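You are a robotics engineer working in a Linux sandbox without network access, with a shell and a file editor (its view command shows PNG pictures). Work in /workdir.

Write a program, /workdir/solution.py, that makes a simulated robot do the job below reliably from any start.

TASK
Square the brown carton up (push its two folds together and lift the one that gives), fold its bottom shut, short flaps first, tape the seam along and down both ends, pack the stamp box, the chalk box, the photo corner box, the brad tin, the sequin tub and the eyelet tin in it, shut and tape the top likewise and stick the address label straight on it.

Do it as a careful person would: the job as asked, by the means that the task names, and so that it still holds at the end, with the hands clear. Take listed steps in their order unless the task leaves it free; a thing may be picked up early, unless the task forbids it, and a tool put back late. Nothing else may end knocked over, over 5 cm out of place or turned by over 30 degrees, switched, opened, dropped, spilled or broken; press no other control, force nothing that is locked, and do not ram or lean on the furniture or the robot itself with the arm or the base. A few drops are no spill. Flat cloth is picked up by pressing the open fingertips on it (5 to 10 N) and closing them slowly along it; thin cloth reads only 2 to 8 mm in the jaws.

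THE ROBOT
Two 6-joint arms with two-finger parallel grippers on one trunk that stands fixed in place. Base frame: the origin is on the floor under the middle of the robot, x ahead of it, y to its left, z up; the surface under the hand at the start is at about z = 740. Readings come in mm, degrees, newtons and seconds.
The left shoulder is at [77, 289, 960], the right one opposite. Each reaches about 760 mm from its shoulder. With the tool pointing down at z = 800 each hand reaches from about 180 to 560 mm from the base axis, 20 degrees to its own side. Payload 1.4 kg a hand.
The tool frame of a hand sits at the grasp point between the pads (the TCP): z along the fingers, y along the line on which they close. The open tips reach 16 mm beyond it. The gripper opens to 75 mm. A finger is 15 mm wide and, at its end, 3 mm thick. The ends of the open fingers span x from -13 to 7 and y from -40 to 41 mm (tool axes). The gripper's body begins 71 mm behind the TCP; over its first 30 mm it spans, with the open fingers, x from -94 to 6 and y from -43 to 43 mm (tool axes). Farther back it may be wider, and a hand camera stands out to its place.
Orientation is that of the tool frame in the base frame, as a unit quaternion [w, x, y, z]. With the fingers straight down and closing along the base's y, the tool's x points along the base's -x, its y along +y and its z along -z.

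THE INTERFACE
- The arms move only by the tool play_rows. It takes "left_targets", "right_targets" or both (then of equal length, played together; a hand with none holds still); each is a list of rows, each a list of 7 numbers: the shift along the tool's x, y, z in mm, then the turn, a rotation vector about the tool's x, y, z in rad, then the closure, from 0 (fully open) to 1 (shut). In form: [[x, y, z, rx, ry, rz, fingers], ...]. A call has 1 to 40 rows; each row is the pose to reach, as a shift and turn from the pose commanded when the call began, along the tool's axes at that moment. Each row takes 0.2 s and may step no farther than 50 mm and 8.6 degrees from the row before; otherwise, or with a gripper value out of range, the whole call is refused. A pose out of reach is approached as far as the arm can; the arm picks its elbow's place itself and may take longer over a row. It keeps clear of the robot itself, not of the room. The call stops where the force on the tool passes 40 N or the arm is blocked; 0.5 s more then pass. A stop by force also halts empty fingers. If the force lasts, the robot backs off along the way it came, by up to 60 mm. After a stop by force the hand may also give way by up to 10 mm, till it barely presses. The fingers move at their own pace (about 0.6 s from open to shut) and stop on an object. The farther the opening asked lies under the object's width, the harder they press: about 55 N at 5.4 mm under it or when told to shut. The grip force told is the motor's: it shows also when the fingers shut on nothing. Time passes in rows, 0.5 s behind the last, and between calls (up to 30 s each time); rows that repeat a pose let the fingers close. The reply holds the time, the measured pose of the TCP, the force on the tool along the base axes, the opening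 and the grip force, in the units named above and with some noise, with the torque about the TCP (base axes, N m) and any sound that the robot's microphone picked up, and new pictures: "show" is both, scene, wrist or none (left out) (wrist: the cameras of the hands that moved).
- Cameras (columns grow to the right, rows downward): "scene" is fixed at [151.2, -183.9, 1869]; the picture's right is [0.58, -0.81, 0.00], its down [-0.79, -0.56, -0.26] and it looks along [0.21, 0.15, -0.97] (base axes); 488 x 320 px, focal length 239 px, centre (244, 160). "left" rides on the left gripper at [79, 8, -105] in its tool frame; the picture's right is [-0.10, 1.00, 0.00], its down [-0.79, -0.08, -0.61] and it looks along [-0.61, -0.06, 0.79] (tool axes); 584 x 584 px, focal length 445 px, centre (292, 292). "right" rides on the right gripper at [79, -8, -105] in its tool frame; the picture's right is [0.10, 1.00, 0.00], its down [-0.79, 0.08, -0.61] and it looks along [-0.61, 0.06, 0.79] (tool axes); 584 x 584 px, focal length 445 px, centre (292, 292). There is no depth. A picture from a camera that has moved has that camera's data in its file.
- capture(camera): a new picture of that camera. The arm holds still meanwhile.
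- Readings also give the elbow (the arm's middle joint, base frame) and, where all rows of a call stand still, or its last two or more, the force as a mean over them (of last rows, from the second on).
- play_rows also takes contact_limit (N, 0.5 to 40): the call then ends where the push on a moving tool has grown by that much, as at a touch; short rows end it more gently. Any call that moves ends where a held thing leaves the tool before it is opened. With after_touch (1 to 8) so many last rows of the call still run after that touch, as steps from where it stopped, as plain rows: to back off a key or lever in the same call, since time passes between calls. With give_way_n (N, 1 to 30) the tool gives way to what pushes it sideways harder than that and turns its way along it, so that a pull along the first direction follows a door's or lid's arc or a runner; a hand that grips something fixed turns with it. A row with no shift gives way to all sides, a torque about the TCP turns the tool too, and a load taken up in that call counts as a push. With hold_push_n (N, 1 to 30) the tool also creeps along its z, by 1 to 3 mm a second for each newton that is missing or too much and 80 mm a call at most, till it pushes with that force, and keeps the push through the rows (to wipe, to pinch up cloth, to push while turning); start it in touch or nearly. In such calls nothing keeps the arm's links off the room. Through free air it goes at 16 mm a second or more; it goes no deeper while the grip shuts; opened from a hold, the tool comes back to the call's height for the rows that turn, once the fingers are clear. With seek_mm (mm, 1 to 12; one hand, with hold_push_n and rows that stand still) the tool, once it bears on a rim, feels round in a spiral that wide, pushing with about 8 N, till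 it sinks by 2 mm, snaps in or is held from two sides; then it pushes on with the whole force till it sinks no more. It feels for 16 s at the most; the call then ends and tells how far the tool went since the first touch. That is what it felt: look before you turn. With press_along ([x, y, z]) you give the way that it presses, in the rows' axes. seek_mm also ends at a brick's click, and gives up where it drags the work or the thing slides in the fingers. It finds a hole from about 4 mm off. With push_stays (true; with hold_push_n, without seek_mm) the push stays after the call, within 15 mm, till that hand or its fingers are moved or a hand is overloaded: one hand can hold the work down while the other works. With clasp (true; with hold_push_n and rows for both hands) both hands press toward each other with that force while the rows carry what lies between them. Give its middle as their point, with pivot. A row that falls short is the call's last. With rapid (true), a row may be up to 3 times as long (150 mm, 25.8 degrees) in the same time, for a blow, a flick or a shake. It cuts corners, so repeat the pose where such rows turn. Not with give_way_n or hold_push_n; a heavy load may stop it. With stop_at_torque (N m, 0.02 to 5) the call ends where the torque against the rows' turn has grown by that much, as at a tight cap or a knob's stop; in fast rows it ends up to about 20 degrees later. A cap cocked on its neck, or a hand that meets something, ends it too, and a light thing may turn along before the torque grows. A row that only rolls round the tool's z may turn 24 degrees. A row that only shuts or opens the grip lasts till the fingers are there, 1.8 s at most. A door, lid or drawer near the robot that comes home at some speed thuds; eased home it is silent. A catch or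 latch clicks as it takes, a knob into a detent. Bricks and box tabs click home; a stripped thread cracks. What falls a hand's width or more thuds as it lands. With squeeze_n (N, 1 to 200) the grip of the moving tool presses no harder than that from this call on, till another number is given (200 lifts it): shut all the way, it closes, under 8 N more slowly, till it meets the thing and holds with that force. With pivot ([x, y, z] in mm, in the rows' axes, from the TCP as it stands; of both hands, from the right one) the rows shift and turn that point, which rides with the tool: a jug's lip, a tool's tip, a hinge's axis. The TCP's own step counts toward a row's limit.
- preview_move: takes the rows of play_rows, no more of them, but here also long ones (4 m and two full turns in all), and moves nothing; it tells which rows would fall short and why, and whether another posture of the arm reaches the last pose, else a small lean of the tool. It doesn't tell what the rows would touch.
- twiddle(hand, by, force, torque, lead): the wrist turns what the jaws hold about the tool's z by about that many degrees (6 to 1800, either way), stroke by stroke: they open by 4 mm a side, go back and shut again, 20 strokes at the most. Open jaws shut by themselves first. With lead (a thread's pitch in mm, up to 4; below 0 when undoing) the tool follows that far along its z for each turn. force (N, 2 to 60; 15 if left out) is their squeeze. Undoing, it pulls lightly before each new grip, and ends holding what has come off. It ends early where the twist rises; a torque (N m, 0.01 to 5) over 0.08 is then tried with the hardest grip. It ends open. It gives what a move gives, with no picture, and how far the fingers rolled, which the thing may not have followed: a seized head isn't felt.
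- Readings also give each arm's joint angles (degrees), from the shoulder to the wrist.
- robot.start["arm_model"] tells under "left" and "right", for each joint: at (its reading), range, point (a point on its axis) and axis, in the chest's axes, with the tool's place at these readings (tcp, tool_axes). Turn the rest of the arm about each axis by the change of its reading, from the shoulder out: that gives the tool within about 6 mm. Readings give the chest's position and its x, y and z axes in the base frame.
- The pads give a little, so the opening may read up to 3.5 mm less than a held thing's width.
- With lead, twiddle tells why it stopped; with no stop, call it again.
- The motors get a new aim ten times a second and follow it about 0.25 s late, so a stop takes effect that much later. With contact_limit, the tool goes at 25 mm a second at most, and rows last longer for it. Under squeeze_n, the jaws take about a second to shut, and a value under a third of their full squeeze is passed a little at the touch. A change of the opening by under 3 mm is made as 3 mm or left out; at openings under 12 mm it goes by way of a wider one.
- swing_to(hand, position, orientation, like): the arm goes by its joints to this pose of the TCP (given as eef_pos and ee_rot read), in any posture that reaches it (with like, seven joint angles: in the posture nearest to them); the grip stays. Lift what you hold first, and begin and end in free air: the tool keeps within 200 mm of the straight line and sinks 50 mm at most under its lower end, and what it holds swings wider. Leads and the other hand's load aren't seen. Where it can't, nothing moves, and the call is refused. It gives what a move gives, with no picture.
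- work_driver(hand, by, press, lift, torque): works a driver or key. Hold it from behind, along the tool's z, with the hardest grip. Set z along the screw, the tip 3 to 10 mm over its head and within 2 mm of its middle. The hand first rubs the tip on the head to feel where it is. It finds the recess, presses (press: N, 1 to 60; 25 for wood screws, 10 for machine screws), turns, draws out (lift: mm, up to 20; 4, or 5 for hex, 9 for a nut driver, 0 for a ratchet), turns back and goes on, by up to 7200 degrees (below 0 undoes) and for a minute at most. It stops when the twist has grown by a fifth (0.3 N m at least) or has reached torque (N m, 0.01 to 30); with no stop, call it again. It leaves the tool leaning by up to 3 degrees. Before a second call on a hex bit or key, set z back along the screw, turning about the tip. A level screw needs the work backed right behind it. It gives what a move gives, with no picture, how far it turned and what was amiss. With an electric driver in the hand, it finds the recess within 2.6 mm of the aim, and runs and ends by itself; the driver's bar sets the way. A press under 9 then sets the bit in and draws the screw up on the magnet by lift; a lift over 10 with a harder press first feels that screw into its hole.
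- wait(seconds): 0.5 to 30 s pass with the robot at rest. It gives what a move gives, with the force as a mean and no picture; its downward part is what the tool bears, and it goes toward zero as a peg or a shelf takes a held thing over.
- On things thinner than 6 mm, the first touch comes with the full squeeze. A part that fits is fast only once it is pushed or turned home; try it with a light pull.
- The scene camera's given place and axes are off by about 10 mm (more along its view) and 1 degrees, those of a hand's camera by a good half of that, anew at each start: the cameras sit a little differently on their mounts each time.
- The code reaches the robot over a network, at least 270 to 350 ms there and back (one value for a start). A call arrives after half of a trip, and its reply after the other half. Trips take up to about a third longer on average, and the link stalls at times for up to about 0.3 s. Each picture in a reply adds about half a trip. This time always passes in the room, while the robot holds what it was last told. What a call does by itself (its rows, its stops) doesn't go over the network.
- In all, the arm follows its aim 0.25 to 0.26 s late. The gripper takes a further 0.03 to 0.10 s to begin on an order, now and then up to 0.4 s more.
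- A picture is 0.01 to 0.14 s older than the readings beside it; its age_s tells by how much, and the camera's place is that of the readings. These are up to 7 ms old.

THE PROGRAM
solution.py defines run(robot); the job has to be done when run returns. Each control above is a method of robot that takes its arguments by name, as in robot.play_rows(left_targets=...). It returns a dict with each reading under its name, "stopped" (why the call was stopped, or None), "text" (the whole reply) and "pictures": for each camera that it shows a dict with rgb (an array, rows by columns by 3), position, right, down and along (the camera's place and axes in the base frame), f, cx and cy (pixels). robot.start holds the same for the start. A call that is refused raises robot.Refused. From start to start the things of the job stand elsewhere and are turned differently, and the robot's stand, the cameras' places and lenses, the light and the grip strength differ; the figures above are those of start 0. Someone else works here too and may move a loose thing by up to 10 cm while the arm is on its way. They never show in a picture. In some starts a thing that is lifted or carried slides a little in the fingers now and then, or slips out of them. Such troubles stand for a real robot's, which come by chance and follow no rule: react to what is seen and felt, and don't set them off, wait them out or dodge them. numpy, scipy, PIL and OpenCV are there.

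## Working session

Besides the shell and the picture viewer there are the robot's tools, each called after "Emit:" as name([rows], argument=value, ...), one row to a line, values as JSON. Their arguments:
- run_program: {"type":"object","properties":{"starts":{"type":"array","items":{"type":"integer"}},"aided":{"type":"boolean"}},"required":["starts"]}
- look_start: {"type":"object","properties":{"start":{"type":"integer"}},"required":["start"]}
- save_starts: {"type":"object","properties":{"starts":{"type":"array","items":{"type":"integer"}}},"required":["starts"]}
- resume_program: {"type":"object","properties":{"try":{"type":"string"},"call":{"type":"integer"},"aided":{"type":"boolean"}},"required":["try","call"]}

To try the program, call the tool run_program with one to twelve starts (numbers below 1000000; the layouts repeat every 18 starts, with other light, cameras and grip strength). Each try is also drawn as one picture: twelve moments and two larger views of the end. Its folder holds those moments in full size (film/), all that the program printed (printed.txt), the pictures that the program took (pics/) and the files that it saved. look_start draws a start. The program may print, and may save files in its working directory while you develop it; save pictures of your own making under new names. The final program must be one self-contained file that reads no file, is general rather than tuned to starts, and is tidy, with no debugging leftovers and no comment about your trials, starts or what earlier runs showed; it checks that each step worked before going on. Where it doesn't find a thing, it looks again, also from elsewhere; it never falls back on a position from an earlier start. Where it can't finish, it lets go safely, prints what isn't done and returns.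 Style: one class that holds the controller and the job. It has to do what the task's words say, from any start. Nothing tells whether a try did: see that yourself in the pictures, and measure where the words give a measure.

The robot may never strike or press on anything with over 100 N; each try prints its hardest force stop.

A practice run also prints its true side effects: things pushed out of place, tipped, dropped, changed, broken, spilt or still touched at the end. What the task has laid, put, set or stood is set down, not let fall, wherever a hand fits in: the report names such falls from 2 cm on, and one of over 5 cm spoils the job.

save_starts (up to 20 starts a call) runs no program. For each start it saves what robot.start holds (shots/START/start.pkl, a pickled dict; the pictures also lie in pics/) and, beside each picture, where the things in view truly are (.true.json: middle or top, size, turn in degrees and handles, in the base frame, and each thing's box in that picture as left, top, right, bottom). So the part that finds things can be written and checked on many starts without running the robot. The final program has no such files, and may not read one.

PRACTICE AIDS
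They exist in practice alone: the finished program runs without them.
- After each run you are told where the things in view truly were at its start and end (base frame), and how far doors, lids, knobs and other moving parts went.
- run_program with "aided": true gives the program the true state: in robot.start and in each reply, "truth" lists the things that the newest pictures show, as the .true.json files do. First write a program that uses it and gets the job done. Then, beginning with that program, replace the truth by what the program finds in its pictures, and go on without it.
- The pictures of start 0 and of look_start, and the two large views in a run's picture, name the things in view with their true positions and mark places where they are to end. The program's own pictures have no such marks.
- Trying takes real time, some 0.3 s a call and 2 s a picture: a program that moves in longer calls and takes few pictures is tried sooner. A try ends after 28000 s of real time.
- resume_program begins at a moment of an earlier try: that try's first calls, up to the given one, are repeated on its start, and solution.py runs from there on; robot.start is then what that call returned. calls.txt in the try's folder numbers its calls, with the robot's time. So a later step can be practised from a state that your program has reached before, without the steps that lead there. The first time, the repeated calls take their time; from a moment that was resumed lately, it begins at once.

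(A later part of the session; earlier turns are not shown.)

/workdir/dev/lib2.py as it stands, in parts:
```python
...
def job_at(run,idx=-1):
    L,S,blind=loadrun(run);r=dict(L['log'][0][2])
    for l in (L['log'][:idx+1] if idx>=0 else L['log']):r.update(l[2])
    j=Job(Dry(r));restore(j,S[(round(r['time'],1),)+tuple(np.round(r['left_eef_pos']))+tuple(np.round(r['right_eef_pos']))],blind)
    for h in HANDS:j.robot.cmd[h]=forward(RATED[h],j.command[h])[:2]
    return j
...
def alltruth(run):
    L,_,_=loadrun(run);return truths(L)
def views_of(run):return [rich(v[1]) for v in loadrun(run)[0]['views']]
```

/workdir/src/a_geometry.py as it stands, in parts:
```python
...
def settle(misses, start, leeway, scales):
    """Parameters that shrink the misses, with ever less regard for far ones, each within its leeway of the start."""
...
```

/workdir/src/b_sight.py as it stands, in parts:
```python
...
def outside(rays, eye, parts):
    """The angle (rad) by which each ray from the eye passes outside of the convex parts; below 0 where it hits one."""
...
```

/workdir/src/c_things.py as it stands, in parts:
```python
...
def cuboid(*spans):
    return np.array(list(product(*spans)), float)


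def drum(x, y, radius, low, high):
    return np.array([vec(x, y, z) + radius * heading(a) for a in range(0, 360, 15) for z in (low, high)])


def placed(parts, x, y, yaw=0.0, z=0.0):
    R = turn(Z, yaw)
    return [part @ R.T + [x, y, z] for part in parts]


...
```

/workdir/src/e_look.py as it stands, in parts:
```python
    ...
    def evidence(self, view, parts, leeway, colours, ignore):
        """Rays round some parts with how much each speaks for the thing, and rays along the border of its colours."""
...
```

View /workdir/v/a.png

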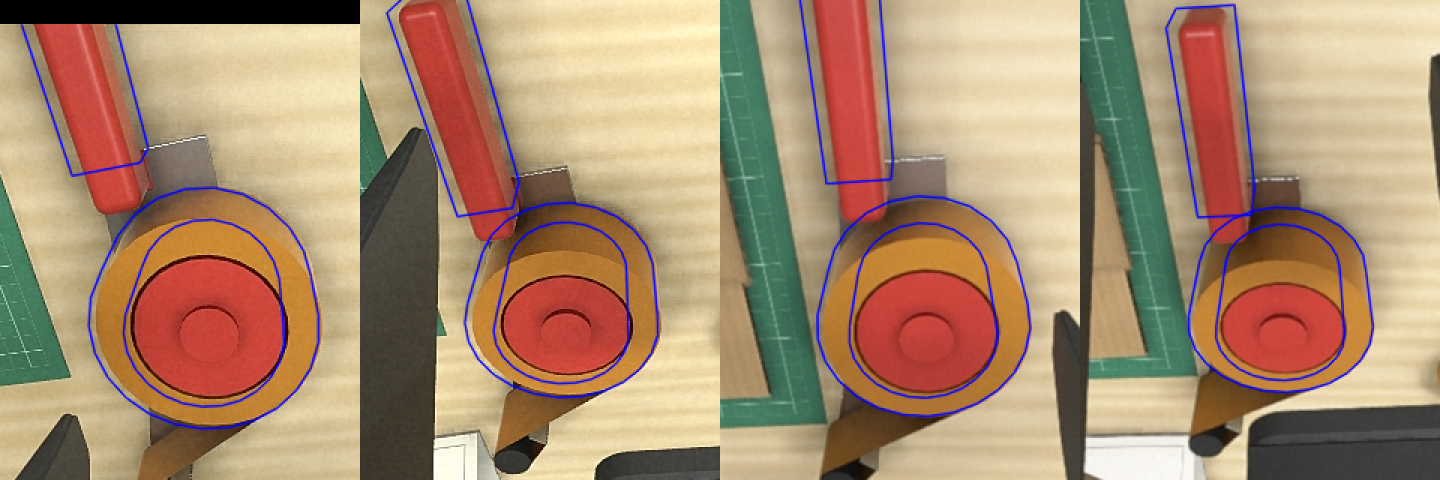

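```bash
cd /workdir/dev; cat > t1.py <<'E'
exec(open('lib2.py').read())
S=[]
for run in('099_start2','099_start10','099_start4'):
    j=job_at(run);V=views_of(run);t=alltruth(run)['red tape gun'];g=vec(*t['handles'][0][:2],t['yaw'])-[1.8,0,0]
    P=placed(GUN_PARTS,*g,GUN_HEIGHT)
    E=[j.evidence(v,P,15,['red','tape'],('gun',)) for v in V];S.append((g,[e for e in E if len(e[3])>40]))
def parts(x):return [cuboid((x[0],x[1]),(-x[2],x[2]),(-x[3],x[3])),drum(x[4],x[5],x[6],-x[7],x[7])]
def misses(x):
    return np.concatenate([445*outside(e[3],e[0],placed(parts(x),*(g+x[8+3*i:11+3*i]),GUN_HEIGHT)) for i,(g,E) in enumerate(S) for e in E])
x=settle(misses,[-59,60,11,14,130,25.5,55,24]+[0]*9,[2]*8+[.15,.15,.02]*3,(5,4,3,2,1.5,1.5,1,1));print(x,np.mean(np.abs(misses(x))<1.5))
E
python3 t1.py; cat x0.py x1.py
```

```text
[-59.3  69.8  10.1  14.8 129.8  27.3  53.9  24.8  -0.6   0.2   0.1   0.7  -0.   -0.   -0.1   0.2  -0. ] 0.7410042691603984
def boxpose(j):
    "centre and u axis from truth"
    T=truth(j);c=T['carton'];f=A(*c['centre'])
    if 'back wall' in T:
        b=A(*T['back wall']['centre']);ctr=(f+b)/2
    elif 'left wall' in T and 'right wall' in T:ctr=(A(*T['left wall']['centre'])+A(*T['right wall']['centre']))/2
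    else:ctr=None
    return ctr,c['yaw'],c['tilt']
def clasp_axes(hand,phi,gam=25):
    s=1 if hand=='left' else -1
    z=A(np.sin(np.radians(gam)),-s*np.cos(np.radians(gam)),0)
    return turn(Y,phi)@frame(z,y=s*Z)
def cone(s,gam,phi): return turn(Y,phi-90)@turn(X,-s*(90-gam))@down()
def flip(j,c0,yaw0,c1,yaw1,size0,size1,off,sense=1,F=7,half=116):
    "size = (half extent along x, half height) before; off = contact offset (x,z)"
    phi0=26 if sense>0 else 108
    def aims(a,c,yaw,out,F):
        Rz=turn(Z,yaw);o={}
        for h,s in(('left',1),('right',-1)):
            R=Rz@cone(s,54,phi0+sense*a*82/90)
            p=c+Rz@(turn(Y,sense*a)@A(off[0],0,off[1])+A(0,s*(half+out),0))
            o[h]=(tip(p,R),R,1,-s*F*Rz[:,1])
        return o
    def way(*L,**k):j.move(**{h:[a[h] for a in L] for h in HANDS},**k)
    for h in HANDS:j.contact[h]=FINGERTIP
    j.blocks['box']=Block(c0,turn(Z,yaw0),A(size1,114,size0))
    for h,a in aims(0,c0,yaw0,25,0).items():j.travel(h,*a[:3])
    way(aims(0,c0,yaw0,6,0),speed=100)
    way(aims(0,c0,yaw0,-1,F),speed=40,show='scene');say(j,'clasped')
    L=[]
    for a in(0,15,30,45,60,75,90):
        r=np.radians(a);c=c0+(c1-c0)*a/90;c[2]=741+size0*np.cos(r)+size1*np.sin(r)+(25 if a<80 else 12)
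        L.append(aims(a,c,yaw0+(yaw1-yaw0)*a/90,-1,F))
    way(*L[:4],speed=100,show='scene');say(j,'half');way(*L[4:],speed=100,show='scene');say(j,'turned')
    way(aims(90,c1+6*Z,yaw1,-1,F),speed=40,show='scene');say(j,'down')
    way(aims(90,c1+6*Z,yaw1,0,F/3),aims(90,c1+6*Z,yaw1,6,0),speed=20)
    way(aims(90,c1+5*Z,yaw1,20,0),speed=100,show='scene');say(j,'free')
    j.blocks['box']=Block(c1,turn(Z,yaw1),A(size0,114,size1))
def world10(j):
    j.blocks['feeder']=Block(A(571,-358,777),np.eye(3),A(85,62,40))
    j.blocks['items']=Block(A(450,-330,760),np.eye(3),A(200,150,20))
    j.blocks['gun']=Block(A(350,545,770),np.eye(3),A(65,155,30))
    j.blocks['tin']=Block(A(592,478,755),np.eye(3),A(25,25,15))
    j.blocks['leaflet']=Block(A(730,120,850),turn(Y,25),A(40,160,140))
def lean(side,tilt=0): return turn(X,side)@down(0,tilt)
def short_aims(c,yaw,al,rho=58,off=0,lam=None):
    "c: centre of the rim at the short flaps' hinges"
    Rz=turn(Z,yaw);o={};a=np.radians(al)
    for h,s in(('left',1),('right',-1)):
        l=np.radians(np.interp(al,[0,90,150],[50,35,22]) if lam is None else lam)
        R=Rz@frame(A(0.1,-s*np.sin(l),-np.cos(l)),x=s*Y)
        p=c+Rz@(A(0,s*110,0)+rho*A(0,-s*np.sin(a),np.cos(a))+(7+off)*A(0,s*np.cos(a),np.sin(a)))
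        o[h]=(tip(p,R),R,1,NO_PUSH)
    return o
def way(j,*L,**k):return j.move(**{h:[a[h] for a in L] for h in HANDS},**k)
def flaps(j,end='bottom'):
    T=truth(j);return {n[0]:T[f'{n} {end} flap']['now'] for n in('left','right','front','back') if f'{n} {end} flap' in T}
def long_aims(c,yaw,al,rho=60,off=0,far='right',lam=45,dy=8,F=0):
    "c: centre of the rim at the long flaps' hinges"
    Rz=turn(Z,yaw);o={};a=np.radians(al);l=np.radians(lam)
    for h,s in(('left',1),('right',-1)):
        k=1 if h==far else -1
        R=Rz@frame(A(0.1 if k>0 else 0.35,-s*np.sin(l),-np.cos(l)),x=s*Y)
        p=c+Rz@(A(k*80,s*dy,0)+rho*A(-k*np.sin(a),0,np.cos(a))+(8+off)*A(k*np.cos(a),0,np.sin(a)))
        o[h]=(tip(p,R),R,1,-F*Z)
    return o
def park(j):
    R=down(0)
    j.go('left',A(345,305,850),R,0.2,arcs=True)
    j.go('left',A(345,305,762),speed=80);j.go('left',grip=1,rest=4)
    j.load['left']=(4.5,A(-100,15,-5))
    j.move(left=[(A(345,305,790),),(A(330,450,790),down(90))],speed=120)
    j.load['left']=(0,A(-100,15,-5))
    j.go('left',A(330,450,762),speed=60,rest=1);j.go('left',grip=0.1,rest=3);j.go('left',A(330,450,860))
ROLLER=A(235,-32.5,0)
def gun_axes(beta,psi):
    s=turn(Z,beta)@X;c,sn=np.cos(np.radians(psi)),np.sin(np.radians(psi))
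    gx=c*s+sn*Z;gy=sn*s-c*Z
    return np.column_stack([gx,gy,np.cross(gx,gy)])
def gun_aim(j,roller,beta,psi,push=NO_PUSH):
    Rg=gun_axes(beta,psi);gp,gR=j.grasp
    return (roller+Rg@(gp-ROLLER),Rg@gR,1,push)
def roller_at(j,hand='left'):
    p,R=j.pose(hand);gp,gR=j.grasp
    return p+R@gR.T@(ROLLER-gp)
GUN_BALLS=np.array([(x,0,0,20) for x in(-45,-15,15,45)]+[(130+30*np.cos(a),25.5+30*np.sin(a),z,27) for a in np.arange(8)*np.pi/4 for z in(-8,8)]+[(x,y,z,r) for x,y,r in((235,-32.5,14),(222,-15,11),(205,-12,18)) for z in(-17,0,17)],float)
def take_gun(j,h,yaw,hand='left'):
    Rg=turn(Z,yaw);gp=A(25,0,-9);R=Rg@down(180);p=h+Rg@gp
    j.travel(hand,p+70*Z,R,0.25);j.go(hand,p,speed=80);j.go(hand,grip=1,rest=5)
    p,R=j.pose(hand);gp=Rg.T@(p-h);gp[1]=0;gR=down(180);j.grasp=(gp,gR)
    j.load[hand]=(4.5,gR.T@(A(90,12,0)-gp));j.contact[hand]=gR.T@(ROLLER-gp)
    j.blocks.pop('gun',None)
    j.go(hand,j.aim[hand].p+70*Z,speed=100)
    j.carried[hand]=np.c_[(GUN_BALLS[:,:3]-gp)@gR,GUN_BALLS[:,3]]
def look_pose(hand,target,dist,az,el):
    a=turn(Z,az)@A(np.cos(np.radians(el)),0,-np.sin(np.radians(el)))
    R=down(az,90-el-37.6+10);return target-dist*a-R@A(79,0,-105),R
def gsay(j,tag):
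    g=truth(j).get('red tape gun');a=j.aim['left'];gp,gR=j.grasp
    r=roller_at(j);print(f"[{j.robot.n} {tag}] roller{r.round()} e{r-(a.p+a.R@gR.T@(ROLLER-gp))} F{j.force('left').round()} w{j.width('left'):.0f}",(g['centre'],g['yaw'],g['tilt'],g['foot_top_z']) if g else '',[ (t['name'],t['centre']) for t in j.reading.get('truth',[]) if 'tape' in t['name'] and 'gun' not in t['name']])
def hold(j,s):
    while s>0:j.note(j.robot.wait(seconds=min(30,s)));s-=30
def swivel(j,c0,b0,c1,b1,phi=33,F=7,half=115,height=132):
    def aims(c,b,out,F):
        Rz=turn(Z,b-90);o={}
        for h,s in(('left',1),('right',-1)):
            R=Rz@cone(s,54,phi if s>0 else 70);o[h]=(tip(c+Rz@A(0,s*(half+out),0),R),R,1,-s*F*Rz[:,1])
        return o
    for h in HANDS:j.contact[h]=FINGERTIP
    for h,a in aims(c0,b0,25,0).items():j.travel(h,*a[:3])
    way(j,aims(c0,b0,6,0),speed=100);way(j,aims(c0,b0,-1,F),speed=40)
    way(j,*[aims(c0+(c1-c0)*t+14*Z,b0+(b1-b0)*t,-1,F) for t in np.linspace(0,1,7)],speed=80,show='scene');say(j,'swivelled')
    way(j,aims(c1+4*Z,b1,-1,F),speed=40)
    way(j,aims(c1+4*Z,b1,0,F/3),aims(c1+4*Z,b1,6,0),speed=20)
    way(j,aims(c1+4*Z,b1,22,0),speed=100,show='scene');say(j,'free')
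    j.blocks['box']=Block(A(c1[0],c1[1],741+height),turn(Z,b1),A(114,86,height))
def long_aims(c,b,al,rho=60,off=0,F=0,tilt=25,dn=0):
    "c: centre of the rim at the long flaps' hinges"
    Rz=turn(Z,b);o={};a=np.radians(al)
    for h,s in(('left',1),('right',-1)):
        R=down(b,tilt if s>0 else 40,-s*np.interp(al,[0,90],[40,30]))
        p=c+Rz@(A(0,s*82,0)+rho*A(0,-s*np.sin(a),np.cos(a))+(4+off)*A(0,s*np.cos(a),np.sin(a)))
        o[h]=(tip(p,R),R,1,F*Rz@A(0,-s*np.cos(a),-np.sin(a))-dn*Z)
    return o
def boxat(j):
    T=truth(j);t=T['carton'];f=A(*t['centre']);y=t['yaw']
    return f+82*turn(Z,y+90)@X,y+180
def taping(j,c,b):
    s=turn(Z,b)@X;n=turn(Z,b)@Y
    def G(ds,dz,psi,Fs=0,Fz=0):return gun_aim(j,c+ds*s+dz*Z,b,psi,Fs*s+Fz*Z)
    def rep(tag):
        T=truth(j);a=j.aim['left'];gp,gR=j.grasp;r=roller_at(j);e=r-(a.p+a.R@gR.T@(ROLLER-gp));F=j.force('left')
        print(f"[{j.robot.n} {tag}] s{(r-c)@s:.0f} n{(r-c)@n:.0f} z{r[2]-c[2]:.0f} e {e@s:.0f} {e[2]:.0f} F {F@s:.0f} {F[2]:.0f} RFz {j.force('right')[2]:.0f} gap {j.clearance('left',*a[:2],ignore=('box',)):.0f}",*flaps(j).values(),*((T['carton']['centre'],T['carton']['yaw'],T['carton']['tilt']) if 'carton' in T else ''),[k for k in T if 'tape' in k and 'gun' not in k])
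    return s,n,G,rep
def pinch_aim(c,b,grip,back=0,tilt=50,side=-1):
    R=down(b,tilt);return (c+turn(Z,b)@A(-90,side*82,50)-back*R[:,2],R,grip,NO_PUSH)
def drag(j,c0,b0,c1,b1,hand='right',side=-1):
    j.travel(hand,*pinch_aim(c0,b0,.2,60,side=side)[:3])
    j.move(**{hand:[pinch_aim(c0,b0,.2,side=side)]},speed=80);j.go(hand,grip=1,rest=4,show='scene');say(j,'pinched',(hand,))
    j.move(**{hand:[pinch_aim(c0+(c1-c0)*t,b0+(b1-b0)*t,1,side=side) for t in np.linspace(0,1,9)[1:]]},speed=70,rest=2,show='scene');say(j,'dragged',(hand,))
    j.go(hand,grip=.4,rest=3);j.move(**{hand:[pinch_aim(c1,b1,.4,60,side=side)]},speed=100,show='scene');say(j,'free',(hand,))
def fold_long(j,c,b):
    S=lambda a,**k:long_aims(c,b,a,rho=68,**k)
    for h in HANDS:j.contact[h]=FINGERTIP
    for h,a in S(0,off=25).items():j.travel(h,*a[:3])
    way(j,S(0,off=0),S(5,F=4,dn=1),speed=30)
    way(j,*[S(a,F=F,dn=2.5) for a,F in((12,7),(20,7),(30,6.3),(45,5),(60,4.5),(75,4.5),(90,4.5))],speed=40,rest=2,show='scene');say(j,'long')
    hold(j,10)
    way(j,S(70,F=3),S(45),S(30),speed=60,show='scene');say(j,'rest')
    n=turn(Z,b)@Y
    j.move(**{h:[(j.aim[h].p+k*30*n+70*Z,)] for h,k in(('left',1),('right',-1))},speed=100)
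def crease_aim(c,b,side,al,s,tilt,grip,back=0,dn=0,rho=55):
    Rz=turn(Z,b);Q=turn(X,side*al);R=Rz@Q@down(0,tilt)
    return (c+Rz@(A(s,side*82,0)+Q@A(0,0,rho))-back*R[:,2],R,grip,-dn*Z)
def crease(j,hand,c,b,side,s,tilt,top,rho=55):
    C=lambda al,g,**k:crease_aim(c,b,side,al,s,tilt,g,rho=rho,**k)
    j.contact[hand]=A(0,0,0)
    j.travel(hand,*C(0,.3,back=60)[:3])
    j.move(**{hand:[C(0,.3)]},speed=80);j.go(hand,grip=1,rest=4)
    j.move(**{hand:[C(0,1,dn=5)]},speed=60)
    for a in np.arange(15,top+1,15):
        j.move(**{hand:[C(a-7,1,dn=5),C(a,1,dn=5)]},speed=60,rest=2,show='scene');say(j,f'crease{a}',(hand,));print('    M',j.reading[hand+'_moment'])
    j.move(**{hand:[C(top*.7,1,dn=3),C(top*.4,1)]},speed=60)
    j.go(hand,grip=.5,rest=3);j.move(**{hand:[C(top*.4,.5,back=60)]},speed=100,show='scene');say(j,'free',(hand,))
def fold_long(j,c,b,first=10):
    S=lambda a,**k:long_aims(c,b,a,rho=66,**k)
    for h in HANDS:j.contact[h]=FINGERTIP
    for h,a in S(first,off=25).items():j.travel(h,*a[:3])
    way(j,S(first,off=0),S(25,F=2),S(40,F=4),speed=40,show='scene');say(j,'40')
    way(j,*[S(a,F=F) for a,F in((50,4.5),(60,4.5),(75,4.5),(90,4.5))],speed=40,rest=2,show='scene');say(j,'long')
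    hold(j,10)
    way(j,S(70,F=3),S(45),S(30),speed=60,show='scene');say(j,'rest')
    n=turn(Z,b)@Y
    j.move(**{h:[(j.aim[h].p+k*30*n+70*Z,)] for h,k in(('left',1),('right',-1))},speed=100)
def regrasp_truth(j):
    g=truth(j)['red tape gun'];p,R=j.pose('left');gp,gR=j.grasp;Rg=R@gR.T
    gp=Rg.T@(p-A(*g['centre']))+A(93.5,18,0);print('grasp',j.grasp[0],gp);j.grasp=(gp,gR)
    j.load['left']=(4.5,gR.T@(A(90,12,0)-gp));j.contact['left']=gR.T@(ROLLER-gp)
    j.carried['left']=np.c_[(GUN_BALLS[:,:3]-gp)@gR,GUN_BALLS[:,3]]
def put_gun(j,h,yaw,hand='left'):
    Rg=turn(Z,yaw);gp,gR=j.grasp;R=Rg@gR;p=h+Rg@A(gp[0],gp[1],-11)
    j.travel(hand,p+50*Z,R);j.go(hand,p+3*Z,speed=60)
    j.load[hand]=(0,A(0,0,0));j.go(hand,p,speed=60);j.go(hand,grip=.2,rest=3);j.go(hand,p+70*Z,speed=100)
    j.carried[hand]=np.zeros((0,4));j.contact[hand]=FINGERTIP
    j.blocks['gun']=Block(h+Rg@A(93,18,0),Rg,A(155,65,30))
def flip2(j,c0,yaw0,c1,yaw1,size0,size1,off,half,sense=1,F=7):
    "size0/size1: half height before/after; off = contact offset (x,z) from the middle"
    def aim(h,phi0,a,c,yaw,out,F):
        s=1 if h=='left' else -1;Rz=turn(Z,yaw);R=Rz@cone(s,54,phi0+sense*a*82/90)
        p=c+Rz@(turn(Y,sense*a)@A(off[0],0,off[1])+A(0,s*(half+out),0))
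        return (tip(p,R),R,1,-s*F*Rz[:,1])
    P=[]
    for a in(0,15,30,45,60,75,90):
        r=np.radians(a);t=min(1,a/60);c=c0+(c1-c0)*t;c[2]=741+size0*np.cos(r)+size1*np.sin(r)+(25 if a<80 else 12)
        P.append((a,c,yaw0+(yaw1-yaw0)*t))
    ends=[(0,c0,yaw0,25),(0,c0,yaw0,0),(90,c1,yaw1,20)]+[p+(0,) for p in P]
    def room(h,phi):
        o=[]
        for e in ends:
            a=aim(h,phi,*e,0);q,r=inverse(h,*a[:2]);o+=[2*r,gap_to_blocks(arm_balls(h,q,hand_balls(1)),stacked(ROBOT_BLOCKS+[j.blocks['table']]))]
        return min(o)
    phi={h:max(range(10,126,3),key=lambda p:room(h,p)) for h in HANDS};print(phi,[round(room(h,phi[h])) for h in HANDS])
    aims=lambda *a:{h:aim(h,phi[h],*a) for h in HANDS}
    for h in HANDS:j.contact[h]=FINGERTIP
    j.blocks['box']=Block(c0,turn(Z,yaw0),A(size1,half-2,size0))
    for h,a in aims(0,c0,yaw0,25,0).items():j.travel(h,*a[:3])
    way(j,aims(0,c0,yaw0,6,0),speed=100)
    way(j,aims(0,c0,yaw0,-1,F),speed=40,show='scene');say(j,'clasped')
    L=[aims(*p,-1,F) for p in P]
    way(j,*L[:4],speed=100,show='scene');say(j,'half');way(j,*L[4:],speed=100,show='scene');say(j,'turned')
    way(j,aims(90,c1+6*Z,yaw1,-1,F),speed=40,show='scene');say(j,'down')
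    way(j,aims(90,c1+6*Z,yaw1,0,F/3),aims(90,c1+6*Z,yaw1,6,0),speed=20)
    way(j,aims(90,c1+5*Z,yaw1,20,0),speed=100,show='scene');say(j,'free')
    j.blocks['box']=Block(c1,turn(Z,yaw1),A(size0,half-2,size1))
ITEMS={'stamp box':(78,46,30),'chalk box':(72,50,22),'photo corner box':(62,40,34),'brad tin':(52,52,24),'sequin tub':(44,44,38),'eyelet tin':(48,48,30)}
FLOOR=749.
def set_box(j,c,b,rim=845,short=(0,0),long=(0,0)):
    R=turn(Z,b);j.blocks={k:v for k,v in j.blocks.items() if not k.startswith('box')};h=(rim-741)/2;c=A(c[0],c[1],0)
    for i,k in enumerate((-1,1)):
        j.blocks[f'box s{k}']=Block(c+R@A(k*112,0,741+h),R,A(2,84,h));j.blocks[f'box n{k}']=Block(c+R@A(0,k*82,741+h),R,A(114,2,h))
        Q=R@turn(Y,-k*short[i]);j.blocks[f'box fs{k}']=Block(c+R@A(k*112,0,rim-4)+40*Q[:,2],Q,A(2,80,41))
        Q=R@turn(X,k*long[i]);j.blocks[f'box fn{k}']=Block(c+R@A(0,k*82,rim)+40*Q[:,2],Q,A(112,2,41))
def set_item(j,name,p,yaw):j.blocks[name]=Block(A(*p),turn(Z,yaw),A(*ITEMS[name])/2)
def see(j,cams=('scene',)):
    for c in cams:
        j.note(j.robot.capture(camera=c))
        for t in j.reading.get('truth',[]):
            if t['name'] in ITEMS:set_item(j,t['name'],t['centre'],t['yaw'])
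def box_truth(j,b0):
    T=truth(j)
    for n,d in(('carton',82),('back wall',82),('left wall',112),('right wall',112)):
        if n in T:
            t=T[n]
            if n=='carton':y=t['yaw']
            else:y=np.degrees(np.arctan2(*[T[m] for m in('back top flap','front top flap') if m in T][0]['axis'][1::-1]))
            b=b0+wrap(y-b0,180);f=A(*t['centre']);u=turn(Z,b)@(Y if d==82 else X)
            return min((f+k*d*u for k in(-1,1)),key=lambda c:np.linalg.norm((c-j.boxc)[:2])),b
def drag2(j,c0,b0,c1,b1,rim):
    def aim(way,t,grip,back=0):
        hand,end,side,tilt,s=way;b=b0+(b1-b0)*t+end;R=down(b,tilt);c=c0+(c1-c0)*t
        return (A(c[0],c[1],rim+55)+turn(Z,b)@A(s,side*82,0)-back*R[:,2],R,grip,NO_PUSH)
    def score(way):
        k=way[2]*(-1 if way[1] else 1);g=j.gauge(way[0],.4,('box',));g0=j.gauge(way[0],.4,(f'box fn{k}',f'box n{k}'));o=[]
        for t,back in [(0,60),(1,60)]+[(t,0) for t in np.linspace(0,1,7)]:
            q,room=inverse(way[0],*aim(way,t,.3,back)[:2]);o+=[g(q),3*room,40]+([3*g0(q)] if t==0 else[])
        return min(o)-abs(way[3]-35)*.1
    way=max(((h,e,s,t,x) for h in HANDS for e in(0,180) for s in(-1,1) for t in(15,30,45,60) for x in(-90,-60,-30)),key=score);hand=way[0];print(way,score(way))
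    j.travel(hand,*aim(way,0,.4,60)[:3])
    j.move(**{hand:[aim(way,0,.4)]},speed=80,exact=True);j.go(hand,grip=1,rest=4,squeeze_n=200)
    j.move(**{hand:[aim(way,t,1) for t in np.linspace(0,1,9)[1:]]},speed=70,rest=2)
    j.go(hand,grip=.5,rest=3);j.move(**{hand:[aim(way,1,.5,60)]},speed=100,show='scene');say(j,'dragged',(hand,))
def item_balls(name):
    l,w,h=ITEMS[name]
    if l==w:xy=[(l/2-6)*A(np.cos(a),np.sin(a)) for a in np.arange(12)*np.pi/6]
    else:xy=[(x*(l/2-6),y*(w/2-6)) for x in(-1,0,1) for y in(-1,1)]
    return np.array([(*p,z*(h/2-6),6) for p in xy for z in(-1,1)])
def pick(j,hand,name,tilt0,off,depth=16):
    l,w,h=ITEMS[name];B=j.blocks[name];yaw0=np.degrees(np.arctan2(B.axes[1,0],B.axes[0,0]));grip=max(0,1-(w+26)/75)
    g=j.gauge(hand,grip,(name,'table'));gt=j.gauge(hand,grip,(name,))
    def pose(yaw,t,up=0):
        R=down(yaw,t);f=turn(Z,yaw)@X
        p=B.centre+(h/2-depth)*Z+(-off+depth/2*np.tan(np.radians(t)))*f
        return p-12*R[:,2]+(4+up)*Z,R
    def score(a):
        o=[]
        for up in(0,30,70):
            q,room=inverse(hand,*pose(*a,up));o+=[g(q),gt(q)+10,4*room]
        return min(min(o),14)+.02*min(o)-.3*abs(a[1]-tilt0)
    a=max(((y,t) for y in(range(0,360,10) if l==w else(yaw0,yaw0+180)) for t in range(0,56,3)),key=score);print(name,a,round(score(a),1))
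    j.travel(hand,*pose(*a,70),grip);j.go(hand,*pose(*a,28),speed=70,rest=3,exact=True);j.go(hand,*pose(*a),speed=50,rest=3,exact=True);say(j,'at',(hand,),False)
    j.go(hand,grip=1,rest=6,squeeze_n=25);p,R=j.pose(hand)
    Ri=turn(Z,a[0]);j.held=(R.T@(B.centre-p),R.T@Ri);del j.blocks[name]
    j.load[hand]=(.6,j.held[0]);j.go(hand,*pose(*a,70),speed=100)
    I=item_balls(name);j.carried[hand]=np.c_[j.held[0]+I[:,:3]@j.held[1].T,I[:,3]]
    return a[1]
def put_in(j,hand,name,c,b,slot,yaw,tilt):
    l,w,h=ITEMS[name];grip=1-(w+8)/75;hp,hR=j.held;I=item_balls(name);target=A(c[0],c[1],0)+turn(Z,b)@A(*slot,0)
    g=j.gauge(hand,grip,('table',))
    def pose(a):
        R=down(yaw+a[0],a[1],a[2]);Ri=R@hR;low=(I[:,:3]@Ri[2]).min()-6
        ctr=A(target[0]+a[4],target[1]+a[5],FLOOR+abs(a[3])-low);return ctr-R@hp,R,ctr[2]-FLOOR-h/2
    def score(a):
        p,R,fall=pose(a);q,room=inverse(hand,p,R)
        return min(g(q),4*room,7)-.2*fall-.4*max(0,fall-16)-.3*np.hypot(a[4],a[5])-(.02 if l==w else .15)*abs(a[0])
    a,top=climb(score,(0,tilt,0,8,0,0),(6,6,10,6,4,4),j.random,20)
    p,R,fall=pose(a);print('  place',a,'fall',round(fall),'gap',round(g(inverse(hand,p,R)[0]),1),'z',round(p[2]))
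    way=[(p,R)];e=np.r_[p[:2],a[:3]];gaps=[]
    while True:
        z=way[-1][0][2]+25;P=lambda x:(A(x[0],x[1],z),down(yaw+x[2],x[3],x[4]))
        def score(x):
            q,room=inverse(hand,*P(x));return min(g(q),4*room,25)-.012*((x-e)**2).sum()
        e,top=climb(score,e,(4,4,3,4,4),j.random,8);way.append(P(e));gaps.append(round(g(inverse(hand,*way[-1])[0])))
        if z>975:break
    
    j.travel(hand,*way[-1],speed=150);E=[]
    for i in range(len(way)-2,-1,-2):
        j.move(**{hand:way[max(i-1,0):i+1][::-1]},speed=60,rest=3,exact=True);e=j.pose(hand)[0]-j.aim[hand].p;E.append(e.round())
        if np.linalg.norm(e)>12:j.note(j.robot.capture(camera='scene'));say(j,'stuck');raise Trouble(str(E))
    print('  E',*E)
    j.load[hand]=(0,A(0,0,0));j.go(hand,grip=grip,rest=4);j.carried[hand]=np.zeros((0,4))
    j.move(**{hand:way[1:]},speed=80,show='both')
    set_item(j,name,target+(FLOOR+h/2)*Z,b)
    T=truth(j)
    if name in T:
        t=T[name];set_item(j,name,t['centre'],t['yaw']);print('  lies',turn(Z,-b)@(A(*t['centre'])-A(c[0],c[1],0)),wrap(t['yaw']-b,180),t.get('tilt'))
def pack(j,c,b):
    for name,hand,slot,end,tilt,off in(('stamp box','right',(-66,40),180,28,20),('chalk box','right',(-68,-26),180,28,20),('brad tin','right',(66,40),0,40,0),('eyelet tin','left',(68,-30),0,42,0),('sequin tub','right',(6,40),0,8,0),('photo corner box','right',(6,-26),0,8,0)):
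        other=HANDS[hand=='left'];k=1 if other=='left' else -1
        if k*j.aim[other].p[1]<300:j.travel(other,A(270,k*330,975),down(0,5))
        t=pick(j,hand,name,tilt,off)
        put_in(j,hand,name,c,b,slot,b+end,t)
        if j.reading.get('truth'):c,b=box_truth(j,b);j.boxc=c;set_box(j,c,b);print('  box',c,b)
    return c,b
def world(j):
    j.blocks.pop('items',0);j.blocks.pop('tin',0);j.blocks['wall']=Block(A(500,-780,1000),np.eye(3),A(900,100,900))
    for n,p,y in(('stamp box',(292,-210,756),-115),('chalk box',(455,-221,752),52),('photo corner box',(447,-447,757),-46),('brad tin',(598,-246,752),0),('sequin tub',(318,-399,759),0),('eyelet tin',(592,478,755),0)):set_item(j,n,p,y)
```

```bash
cd /workdir/dev; cat x2.py; for f in e8 e9 e11 e29; do echo "#### $f"; cat $f.py; done
```

```text
def flap_name(k): return ('box fs1','box fn1','box fs-1','box fn-1')[k]
def pinch_pose(grasp,k,c,b,al,rim,back=0):
    hand,end,tilt,pos=grasp;u=turn(Z,b+90*k)@X;t=np.cross(Z,u);Q=turn(t,-al);R=Q@down(b+90*k+90+end,tilt)
    return A(c[0],c[1],rim-(0 if k%2 else 4))+(82 if k%2 else 112)*u+pos*t+55*Q[:,2]-back*R[:,2],R
def plan_pinch(j,ks,path,rim,still=True):
    def score(o):
        k,grasp=o;hand=grasp[0];g=j.gauge(hand,.4,('box',));g0=j.gauge(hand,.4,(flap_name(k),flap_name(k).replace(' f',' ')));o=[]
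        for i,(step,back) in enumerate([(path[0],60),(path[0],0),(path[-1],60)]+[(s,0) for s in path[1:]]):
            q,room=inverse(hand,*pinch_pose(grasp,k,*step,rim,back));o+=[g(q),3*room,40]+([3*g0(q)] if still or i<2 else[])
            if min(o)<-20:return -99
        return min(o)-abs(grasp[2]-35)*.1-abs(grasp[3])*.03
    o=max(((k,(h,e,t,x*(90 if k%2 else 55))) for k in ks for h in HANDS for e in(0,180) for t in(0,15,30,45,60) for x in(-1,-.6,-.3,0,.3,.6,1)),key=score)
    print(o,round(score(o)));return o
def crease2(j,k,c,b,rim,top=45):
    _,grasp=plan_pinch(j,[k],[(c,b,a) for a in(0,top/2,top)],rim);hand=grasp[0]
    C=lambda al,g,dn=0,back=0:(*pinch_pose(grasp,k,c,b,al,rim,back),g,-dn*Z)
    j.contact[hand]=A(0,0,0)
    j.travel(hand,*C(0,.4,back=60)[:3])
    j.move(**{hand:[C(0,.4)]},speed=80,exact=True);j.go(hand,grip=1,rest=4,squeeze_n=200)
    j.move(**{hand:[C(a,1,5) for a in np.linspace(0,top,7)]},speed=60,rest=3,show='scene');say(j,f'crease{k}',(hand,))
    j.move(**{hand:[C(top*.7,1,3),C(top*.4,1)]},speed=60)
    j.go(hand,grip=.5,rest=3);j.move(**{hand:[C(top*.4,.5,back=60)]},speed=100,show='scene');say(j,'free',(hand,))
    j.contact[hand]=FINGERTIP
    return hand
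def rest_pose(j,h):j.travel(h,A(270,(1 if h=='left' else -1)*330,975),down(0,5))
def short_aims(c,yaw,al,rho=58,off=0,F=0):
    Rz=turn(Z,yaw);o={};a=np.radians(al)
    for h,s in(('left',1),('right',-1)):
        l=np.radians(np.interp(al,[0,90,150],[50,35,22]));nrm=A(0,s*np.cos(a),np.sin(a))
        R=Rz@frame(A(0.1,-s*np.sin(l),-np.cos(l)),x=s*Y)
        p=c+Rz@(A(0,s*112,0)+rho*A(0,-s*np.sin(a),np.cos(a))+(4+off)*nrm)
        o[h]=(tip(p,R),R,1,-F*Rz@nrm)
    return o
def btruth(j,c,b):
    j.note(j.robot.capture(camera='scene'));t=truth(j)['carton'];b=b+wrap(t['yaw']-b,180);f=A(*t['centre']);u=turn(Z,b)@Y
    o=min((f+k*82*u for k in(-1,1)),key=lambda x:np.linalg.norm((x-c)[:2]));print('box',o,b);return o,b
def tape_seam(j,c,b,end='top'):
    s=turn(Z,b)@X;n=turn(Z,b)@Y;c=c.copy()
    def G(ds,dz,psi,Fs=0,Fz=0):return gun_aim(j,c+ds*s+dz*Z,b,psi,Fs*s+Fz*Z)
    def at():r=roller_at(j)-c;return r@s,r[2]
    def rep(tag):
        T=truth(j);r=roller_at(j)-c;F=j.force('left');g=T.get('red tape gun')
        print(f"[{j.robot.n} {tag}] s{r@s:.0f} n{r@n:.0f} z{r[2]:.0f} F {F@s:.0f} {F[2]:.0f}",*flaps(j,end).values(),*((T['carton']['centre'],T['carton']['yaw'],T['carton']['tilt']) if 'carton' in T else ''))
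    K=dict(speed=30,rest=2,show='scene')
    P=-84;F=FW
    j.travel('left',*G(-150,-42,P)[:3],show='scene')
    if 'red tape gun' in truth(j):regrasp_truth(j)
    R=down(b+55,HT);c0=c.copy();H=lambda dz,F,g=0,Fs=0:(tip(c0+HS*s+dz*Z,R),R,g,-F*Z-Fs*s)
    j.contact['right']=FINGERTIP
    j.travel('right',*H(75,0)[:3])
    j.move(right=[H(40,2),H(20,7),H(10,9),H(4,HP,0.4)],speed=60,rest=4,show='scene');rep('holder');say(j,'',('right',),False)
    j.move(left=[G(-138,-42,P)],speed=40,rest=3,exact=True,show='scene');rep('near')
    j.move(left=[G(-124,-42,P,0),G(-124,-42,P,F)],right=[H(4,HP,.4),H(4,HP,.4,3)],speed=30,rest=3,show='scene');rep('wall');say(j,'',('right',),False)
    c+=s*(at()[0]+121)
    j.move(left=[G(-121,-25,P,F),G(-121,-10,P,F)],**K);rep('up')
    j.move(left=[G(-121,4,P,F-1)],**K);rep('up')
    for dz in(10,16,22):
        if at()[0]>-114 and at()[1]>4:break
        j.move(left=[G(-121,dz,P,F-2)],**K);rep('up')
    j.move(left=[G(-100,12,P,1,-4),G(-90,12,P,1,-7),G(-70,12,-90,1,-8)],right=[H(4,HP,.4),H(4,7,.4)],**K);rep('top')
    p=j.aim['right'].p
    j.move(right=[(p,None,None,-5*Z),(p+6*Z,None,None,NO_PUSH),(p+110*Z,)],speed=60,rest=3,show='scene');rep('holder off')
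    R=down(b+25,55);B=lambda out,F:(tip(c-(114+out)*s-40*Z,R),R,1,F*s)
    j.travel('right',A(330,-300,960),down(40,40),1)
    j.move(left=[G(-20,12,-105,1,-8),G(40,12,-122,1,-8),G(85,12,-128,0,-8)],speed=40,rest=2,show='scene');rep('along')
    j.travel('right',*B(45,0)[:3])
    for ds in(100,110,118,126,132):
        j.move(left=[G(ds,10,-128,0,-5.5)],**K);rep('edge')
        if at()[1]<2:break
    j.move(left=[G(126,-12,-147,-3,-1.5),G(124,-18,-147,-6.5,-1.5)],right=[B(0,3),B(0,6.5)],**K);rep('wall')
    j.move(left=[G(124,-46,-147,-6.5,-1)],**K);rep('down')
    j.move(left=[G(124,-46,-147,-3,0)],right=[B(0,3)],**K);rep('light')
    for psi in range(-142,-100,5):
        j.move(left=[G(124,-46,psi,-3,0)],**K);rep(f'cut{psi}')
        if 'snap' in j.reading['text']:break
    j.move(left=[(j.aim['left'].p,None,None,NO_PUSH),(j.aim['left'].p+30*s,)],right=[(j.aim['right'].p,None,None,NO_PUSH),(j.aim['right'].p-30*s,)],speed=60,show='scene');rep('away')
CAM={h:(A(79,k*8,-105),unit(A(-.61,-k*.06,.79))) for h,k in(('left',1),('right',-1))}
def look(j,hand,target,dist,az,el,show='wrist'):
    "view of target, as near as can be to the wished direction"
    g=j.gauge(hand,0)
    def pose(x):
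        a=turn(Z,x[0])@A(np.cos(np.radians(x[1])),0,-np.sin(np.radians(x[1])));R=turn(a,x[3])@down(x[0],90-x[1]-25)
        return target-x[2]*a-R@CAM[hand][0],R
    def score(x):
        q,room=inverse(hand,*pose(x));return min(g(q),3*room,30)-.3*np.hypot(x[0]-az,x[1]-el)-.05*abs(x[2]-dist)-.05*abs(x[3])
    x,t=climb(score,(az,el,dist,0),(20,15,30,30),j.random,15);print(x,round(t));j.travel(hand,*pose(x),0,show=show)
#### e8
def park(j):
    R=down(0)
    j.go('left',A(345,305,850),R,0.2,arcs=True)
    j.go('left',A(345,305,762),speed=80);j.go('left',grip=1,rest=4)
    j.load['left']=(4.5,A(-100,15,-5))
    j.move(left=[(A(345,305,790),),(A(330,450,790),down(90))],speed=120)
    j.load['left']=(0,A(-100,15,-5))
    j.go('left',A(330,450,762),speed=60,rest=1);j.go('left',grip=0.1,rest=3);j.go('left',A(330,450,860))
def experiment(j):
    cal10(j);park(j)
    R=down(0)
    a,b=A(425,180,752),A(425,-100,755)
    j.move(left=[(tip(a+50*Z,R),R,1)],right=[(tip(b+50*Z,R),R,1)],arcs=True)
    j.move(left=[(tip(a,R),R,1,-4*Z)],right=[(tip(b,R),R,1,-4*Z)],speed=60,show='scene');say(j,'press')
    j.move(left=[(tip(a+A(-40,10,0),R),R,1,A(-2,1,-4))],right=[(tip(b+A(0,10,0),R),R,1,A(0,1,-4))],speed=40,rest=2,show='scene');say(j,'drag')
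    j.move(left=[(tip(a+A(-25,20,0),R),R,1,A(1,1,-4))],right=[(tip(b+A(-25,20,0),R),R,1,A(-2,1,-4))],speed=40,rest=2,show='scene');say(j,'drag')
    j.move(left=[(None,None,1,NO_PUSH),(j.aim['left'].p+50*Z,)],right=[(None,None,1,NO_PUSH),(j.aim['right'].p+50*Z,)],show='scene');say(j,'up')
    c=truth(j)['carton'];x=c['centre'][0];yl=c['centre'][1]+110;yh=yl-220
    RL=down(0,0,-36);RR=down(0,0,0)
    j.move(left=[(tip(A(x,yl+12,790),RL),RL,1)],right=[(tip(A(x,yh-172,790),RR),RR,1)])
    j.move(left=[(tip(A(x,yl+6,742),RL),RL,1,-2*Z)],right=[(tip(A(x,yh-170,742),RR),RR,1)],speed=60)
    F=24
    j.move(left=[(tip(A(x,yl-5,742),RL),RL,1,A(0,-F,-3))],right=[(tip(A(x,yh-157,742),RR),RR,1,A(0,F,0))],speed=40,rest=1);say(j,str(F))
    def corner(th):
        t=np.radians(th);e=np.arctan2(160*np.sin(t),220+160*np.cos(t))
        return A(x,yh-160*np.cos(t),745+160*np.sin(t)),A(0,np.cos(e),-np.sin(e))
    def rp(th,F,tilt=0,deep=0,s=0):
        R=down(0,tilt,s);c,d=corner(th)
        return (tip(c+A(0,-3-deep*.2,-4-deep),R),R,1,F*d)
    def lp(F): return (tip(A(x,yl+2-F*.3,742),RL),RL,1,A(0,-F,-2))
    j.move(right=[rp(5,F),rp(10,20),rp(15,14)],left=[lp(F),lp(20),lp(14)],speed=25,rest=1,show='scene');say(j,'15')
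    if TH(j)<8:return
    j.move(right=[rp(22,10),rp(30,7),rp(45,5,10,4),rp(60,4,20,8),rp(75,4,25,8),rp(90,4,30,8)],left=[lp(10),lp(7),lp(4)],speed=50,rest=1,show='scene');say(j,'90')
    j.move(right=[rp(t,0,t/3,8) for t in(75,60,45,30,22)],left=[lp(1)],speed=80,rest=1,show='scene');say(j,'rest')
    def nest(th,F,out=0,dn=0):
        c,d=corner(th);R=down(0,0,np.clip(90-th/2,30,62))
        depth=min(20/np.tan(np.radians(th/2))-4/np.sin(np.radians(th/2)),35)
        return (tip(c+(depth-out)*R[:,2],R),R,1-40/75,F*d-dn*Z)
    j.move(right=[(j.aim['right'].p-30*Y,),nest(33,0,60)],speed=100,show='both');say(j,'before nest')
    j.move(right=[nest(33,0),nest(45,2),nest(60,3),nest(75,4),nest(90,4),nest(98,4,0,3)],left=[lp(2),lp(3)],speed=50,show='both');say(j,'98')
    j.move(left=[(tip(A(x,yl+20,752),RL),RL,1,NO_PUSH),(tip(A(x,yl+160,850),RL),RL)],speed=100,show='scene');say(j,'left away')
    for th in(115,130,142):
        j.move(right=[nest(th,3,0,3)],speed=50,show='scene');say(j,str(th))
    j.move(right=[nest(t,0) for t in(130,115,100,85)]+[nest(75,0,40)],speed=50,show='both');say(j,'released')
#### e9
def lean(side,tilt=0): return turn(X,side)@down(0,tilt)
def experiment(j):
    c=truth(j)['carton'];x=c['centre'][0];yl=c['centre'][1]+110;yh=yl-220
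    sk=-np.radians(c['yaw']+90)
    xl=x+110*sk;xr=x-270*sk
    G=60;S=17;fp=A(0,-G/2,16);j.contact['right']=fp
    def lp(F,s=-45,dy=0,z=742,dn=2): R=lean(s);return (tip(A(xl,yl+2-F*.3+dy,z),R),R,1,A(0,-F,-dn))
    def rp(th,F,dn=0,out=0,up=0):
        R=lean(S,min(25,th/3.));t=np.radians(th);e=np.arctan2(160*np.sin(t),220+160*np.cos(t))
        top=745+160*np.sin(t)+4;z=max(top-G*np.sin(np.radians(S))-1+3*np.sin(np.radians(min(25,th/3))),742)
        y=yh-160*np.cos(t)-max(4*np.sin(t),(4+(top-4-z)*-np.cos(t))/max(np.sin(t),.3) if th>76 else 0)
        return (A(xl+(xr-xl)*max(0,1-th/45),y-out+.2*F,z+up)-R@fp,R,1-G/75,F*A(0,np.cos(e),-np.sin(e))-dn*Z)
    j.move(left=[lp(0,dy=10,z=790,dn=0)],right=[rp(2,0,0,12,50)])
    j.move(left=[lp(0,dy=4)],right=[rp(2,0,0,10)],speed=60)
    F=20
    j.move(left=[lp(F)],right=[rp(2,F)],speed=40,rest=1);say(j,str(F))
    j.move(right=[rp(8,F),rp(13,18),rp(18,12)],left=[lp(F),lp(18),lp(12)],speed=25,rest=1,show='scene');say(j,'18')
    if TH(j)<8:return
    j.move(right=[rp(24,9),rp(30,6),rp(45,4),rp(60,3),rp(75,3),rp(90,3,2)],left=[lp(9),lp(6),lp(4),lp(3)],speed=60,rest=1,show='scene');say(j,'90')
    j.move(left=[lp(2,-35,0,762,0)],speed=40)
    yl-=120;yh-=120
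    j.move(left=[lp(4,-35,0,762,0)],right=[rp(90,3,0)],speed=60,show='scene');say(j,'slid')
    j.move(right=[rp(98,3,7)],speed=40)
    j.move(left=[lp(0,-35,40,770,0),lp(0,-35,170,860,0)],speed=100,show='scene');say(j,'left away')
    for th in(115,132,145):
        j.move(right=[rp(th-8,2,6),rp(th,1,6)],speed=50,show='scene');say(j,str(th))
    j.move(right=[rp(130,0,3),rp(115,0,1),rp(100,0),rp(85,0),rp(85,0,0,20,20)],speed=50,show='scene');say(j,'released')
#### e11
def experiment(j):
    world10(j)
    flip(j,A(421,12,825),1,A(395,10,872),0,84,131,(-25,3))
    print(boxpose(j))
#### e29
def experiment(j):
    c,b=A(397,91,833.5),31
    flip2(j,c,b,A(400,20,855),0,92.5,114,(0,30),86)
    T=truth(j);t=T['carton'];print(t)
    flip2(j,A(400,20,855),0,A(400,20,833.5),0,114,92.5,(30,0),86)
    j.travel('left',A(300,330,1000),down(0,20),0,show='scene');say(j)
```

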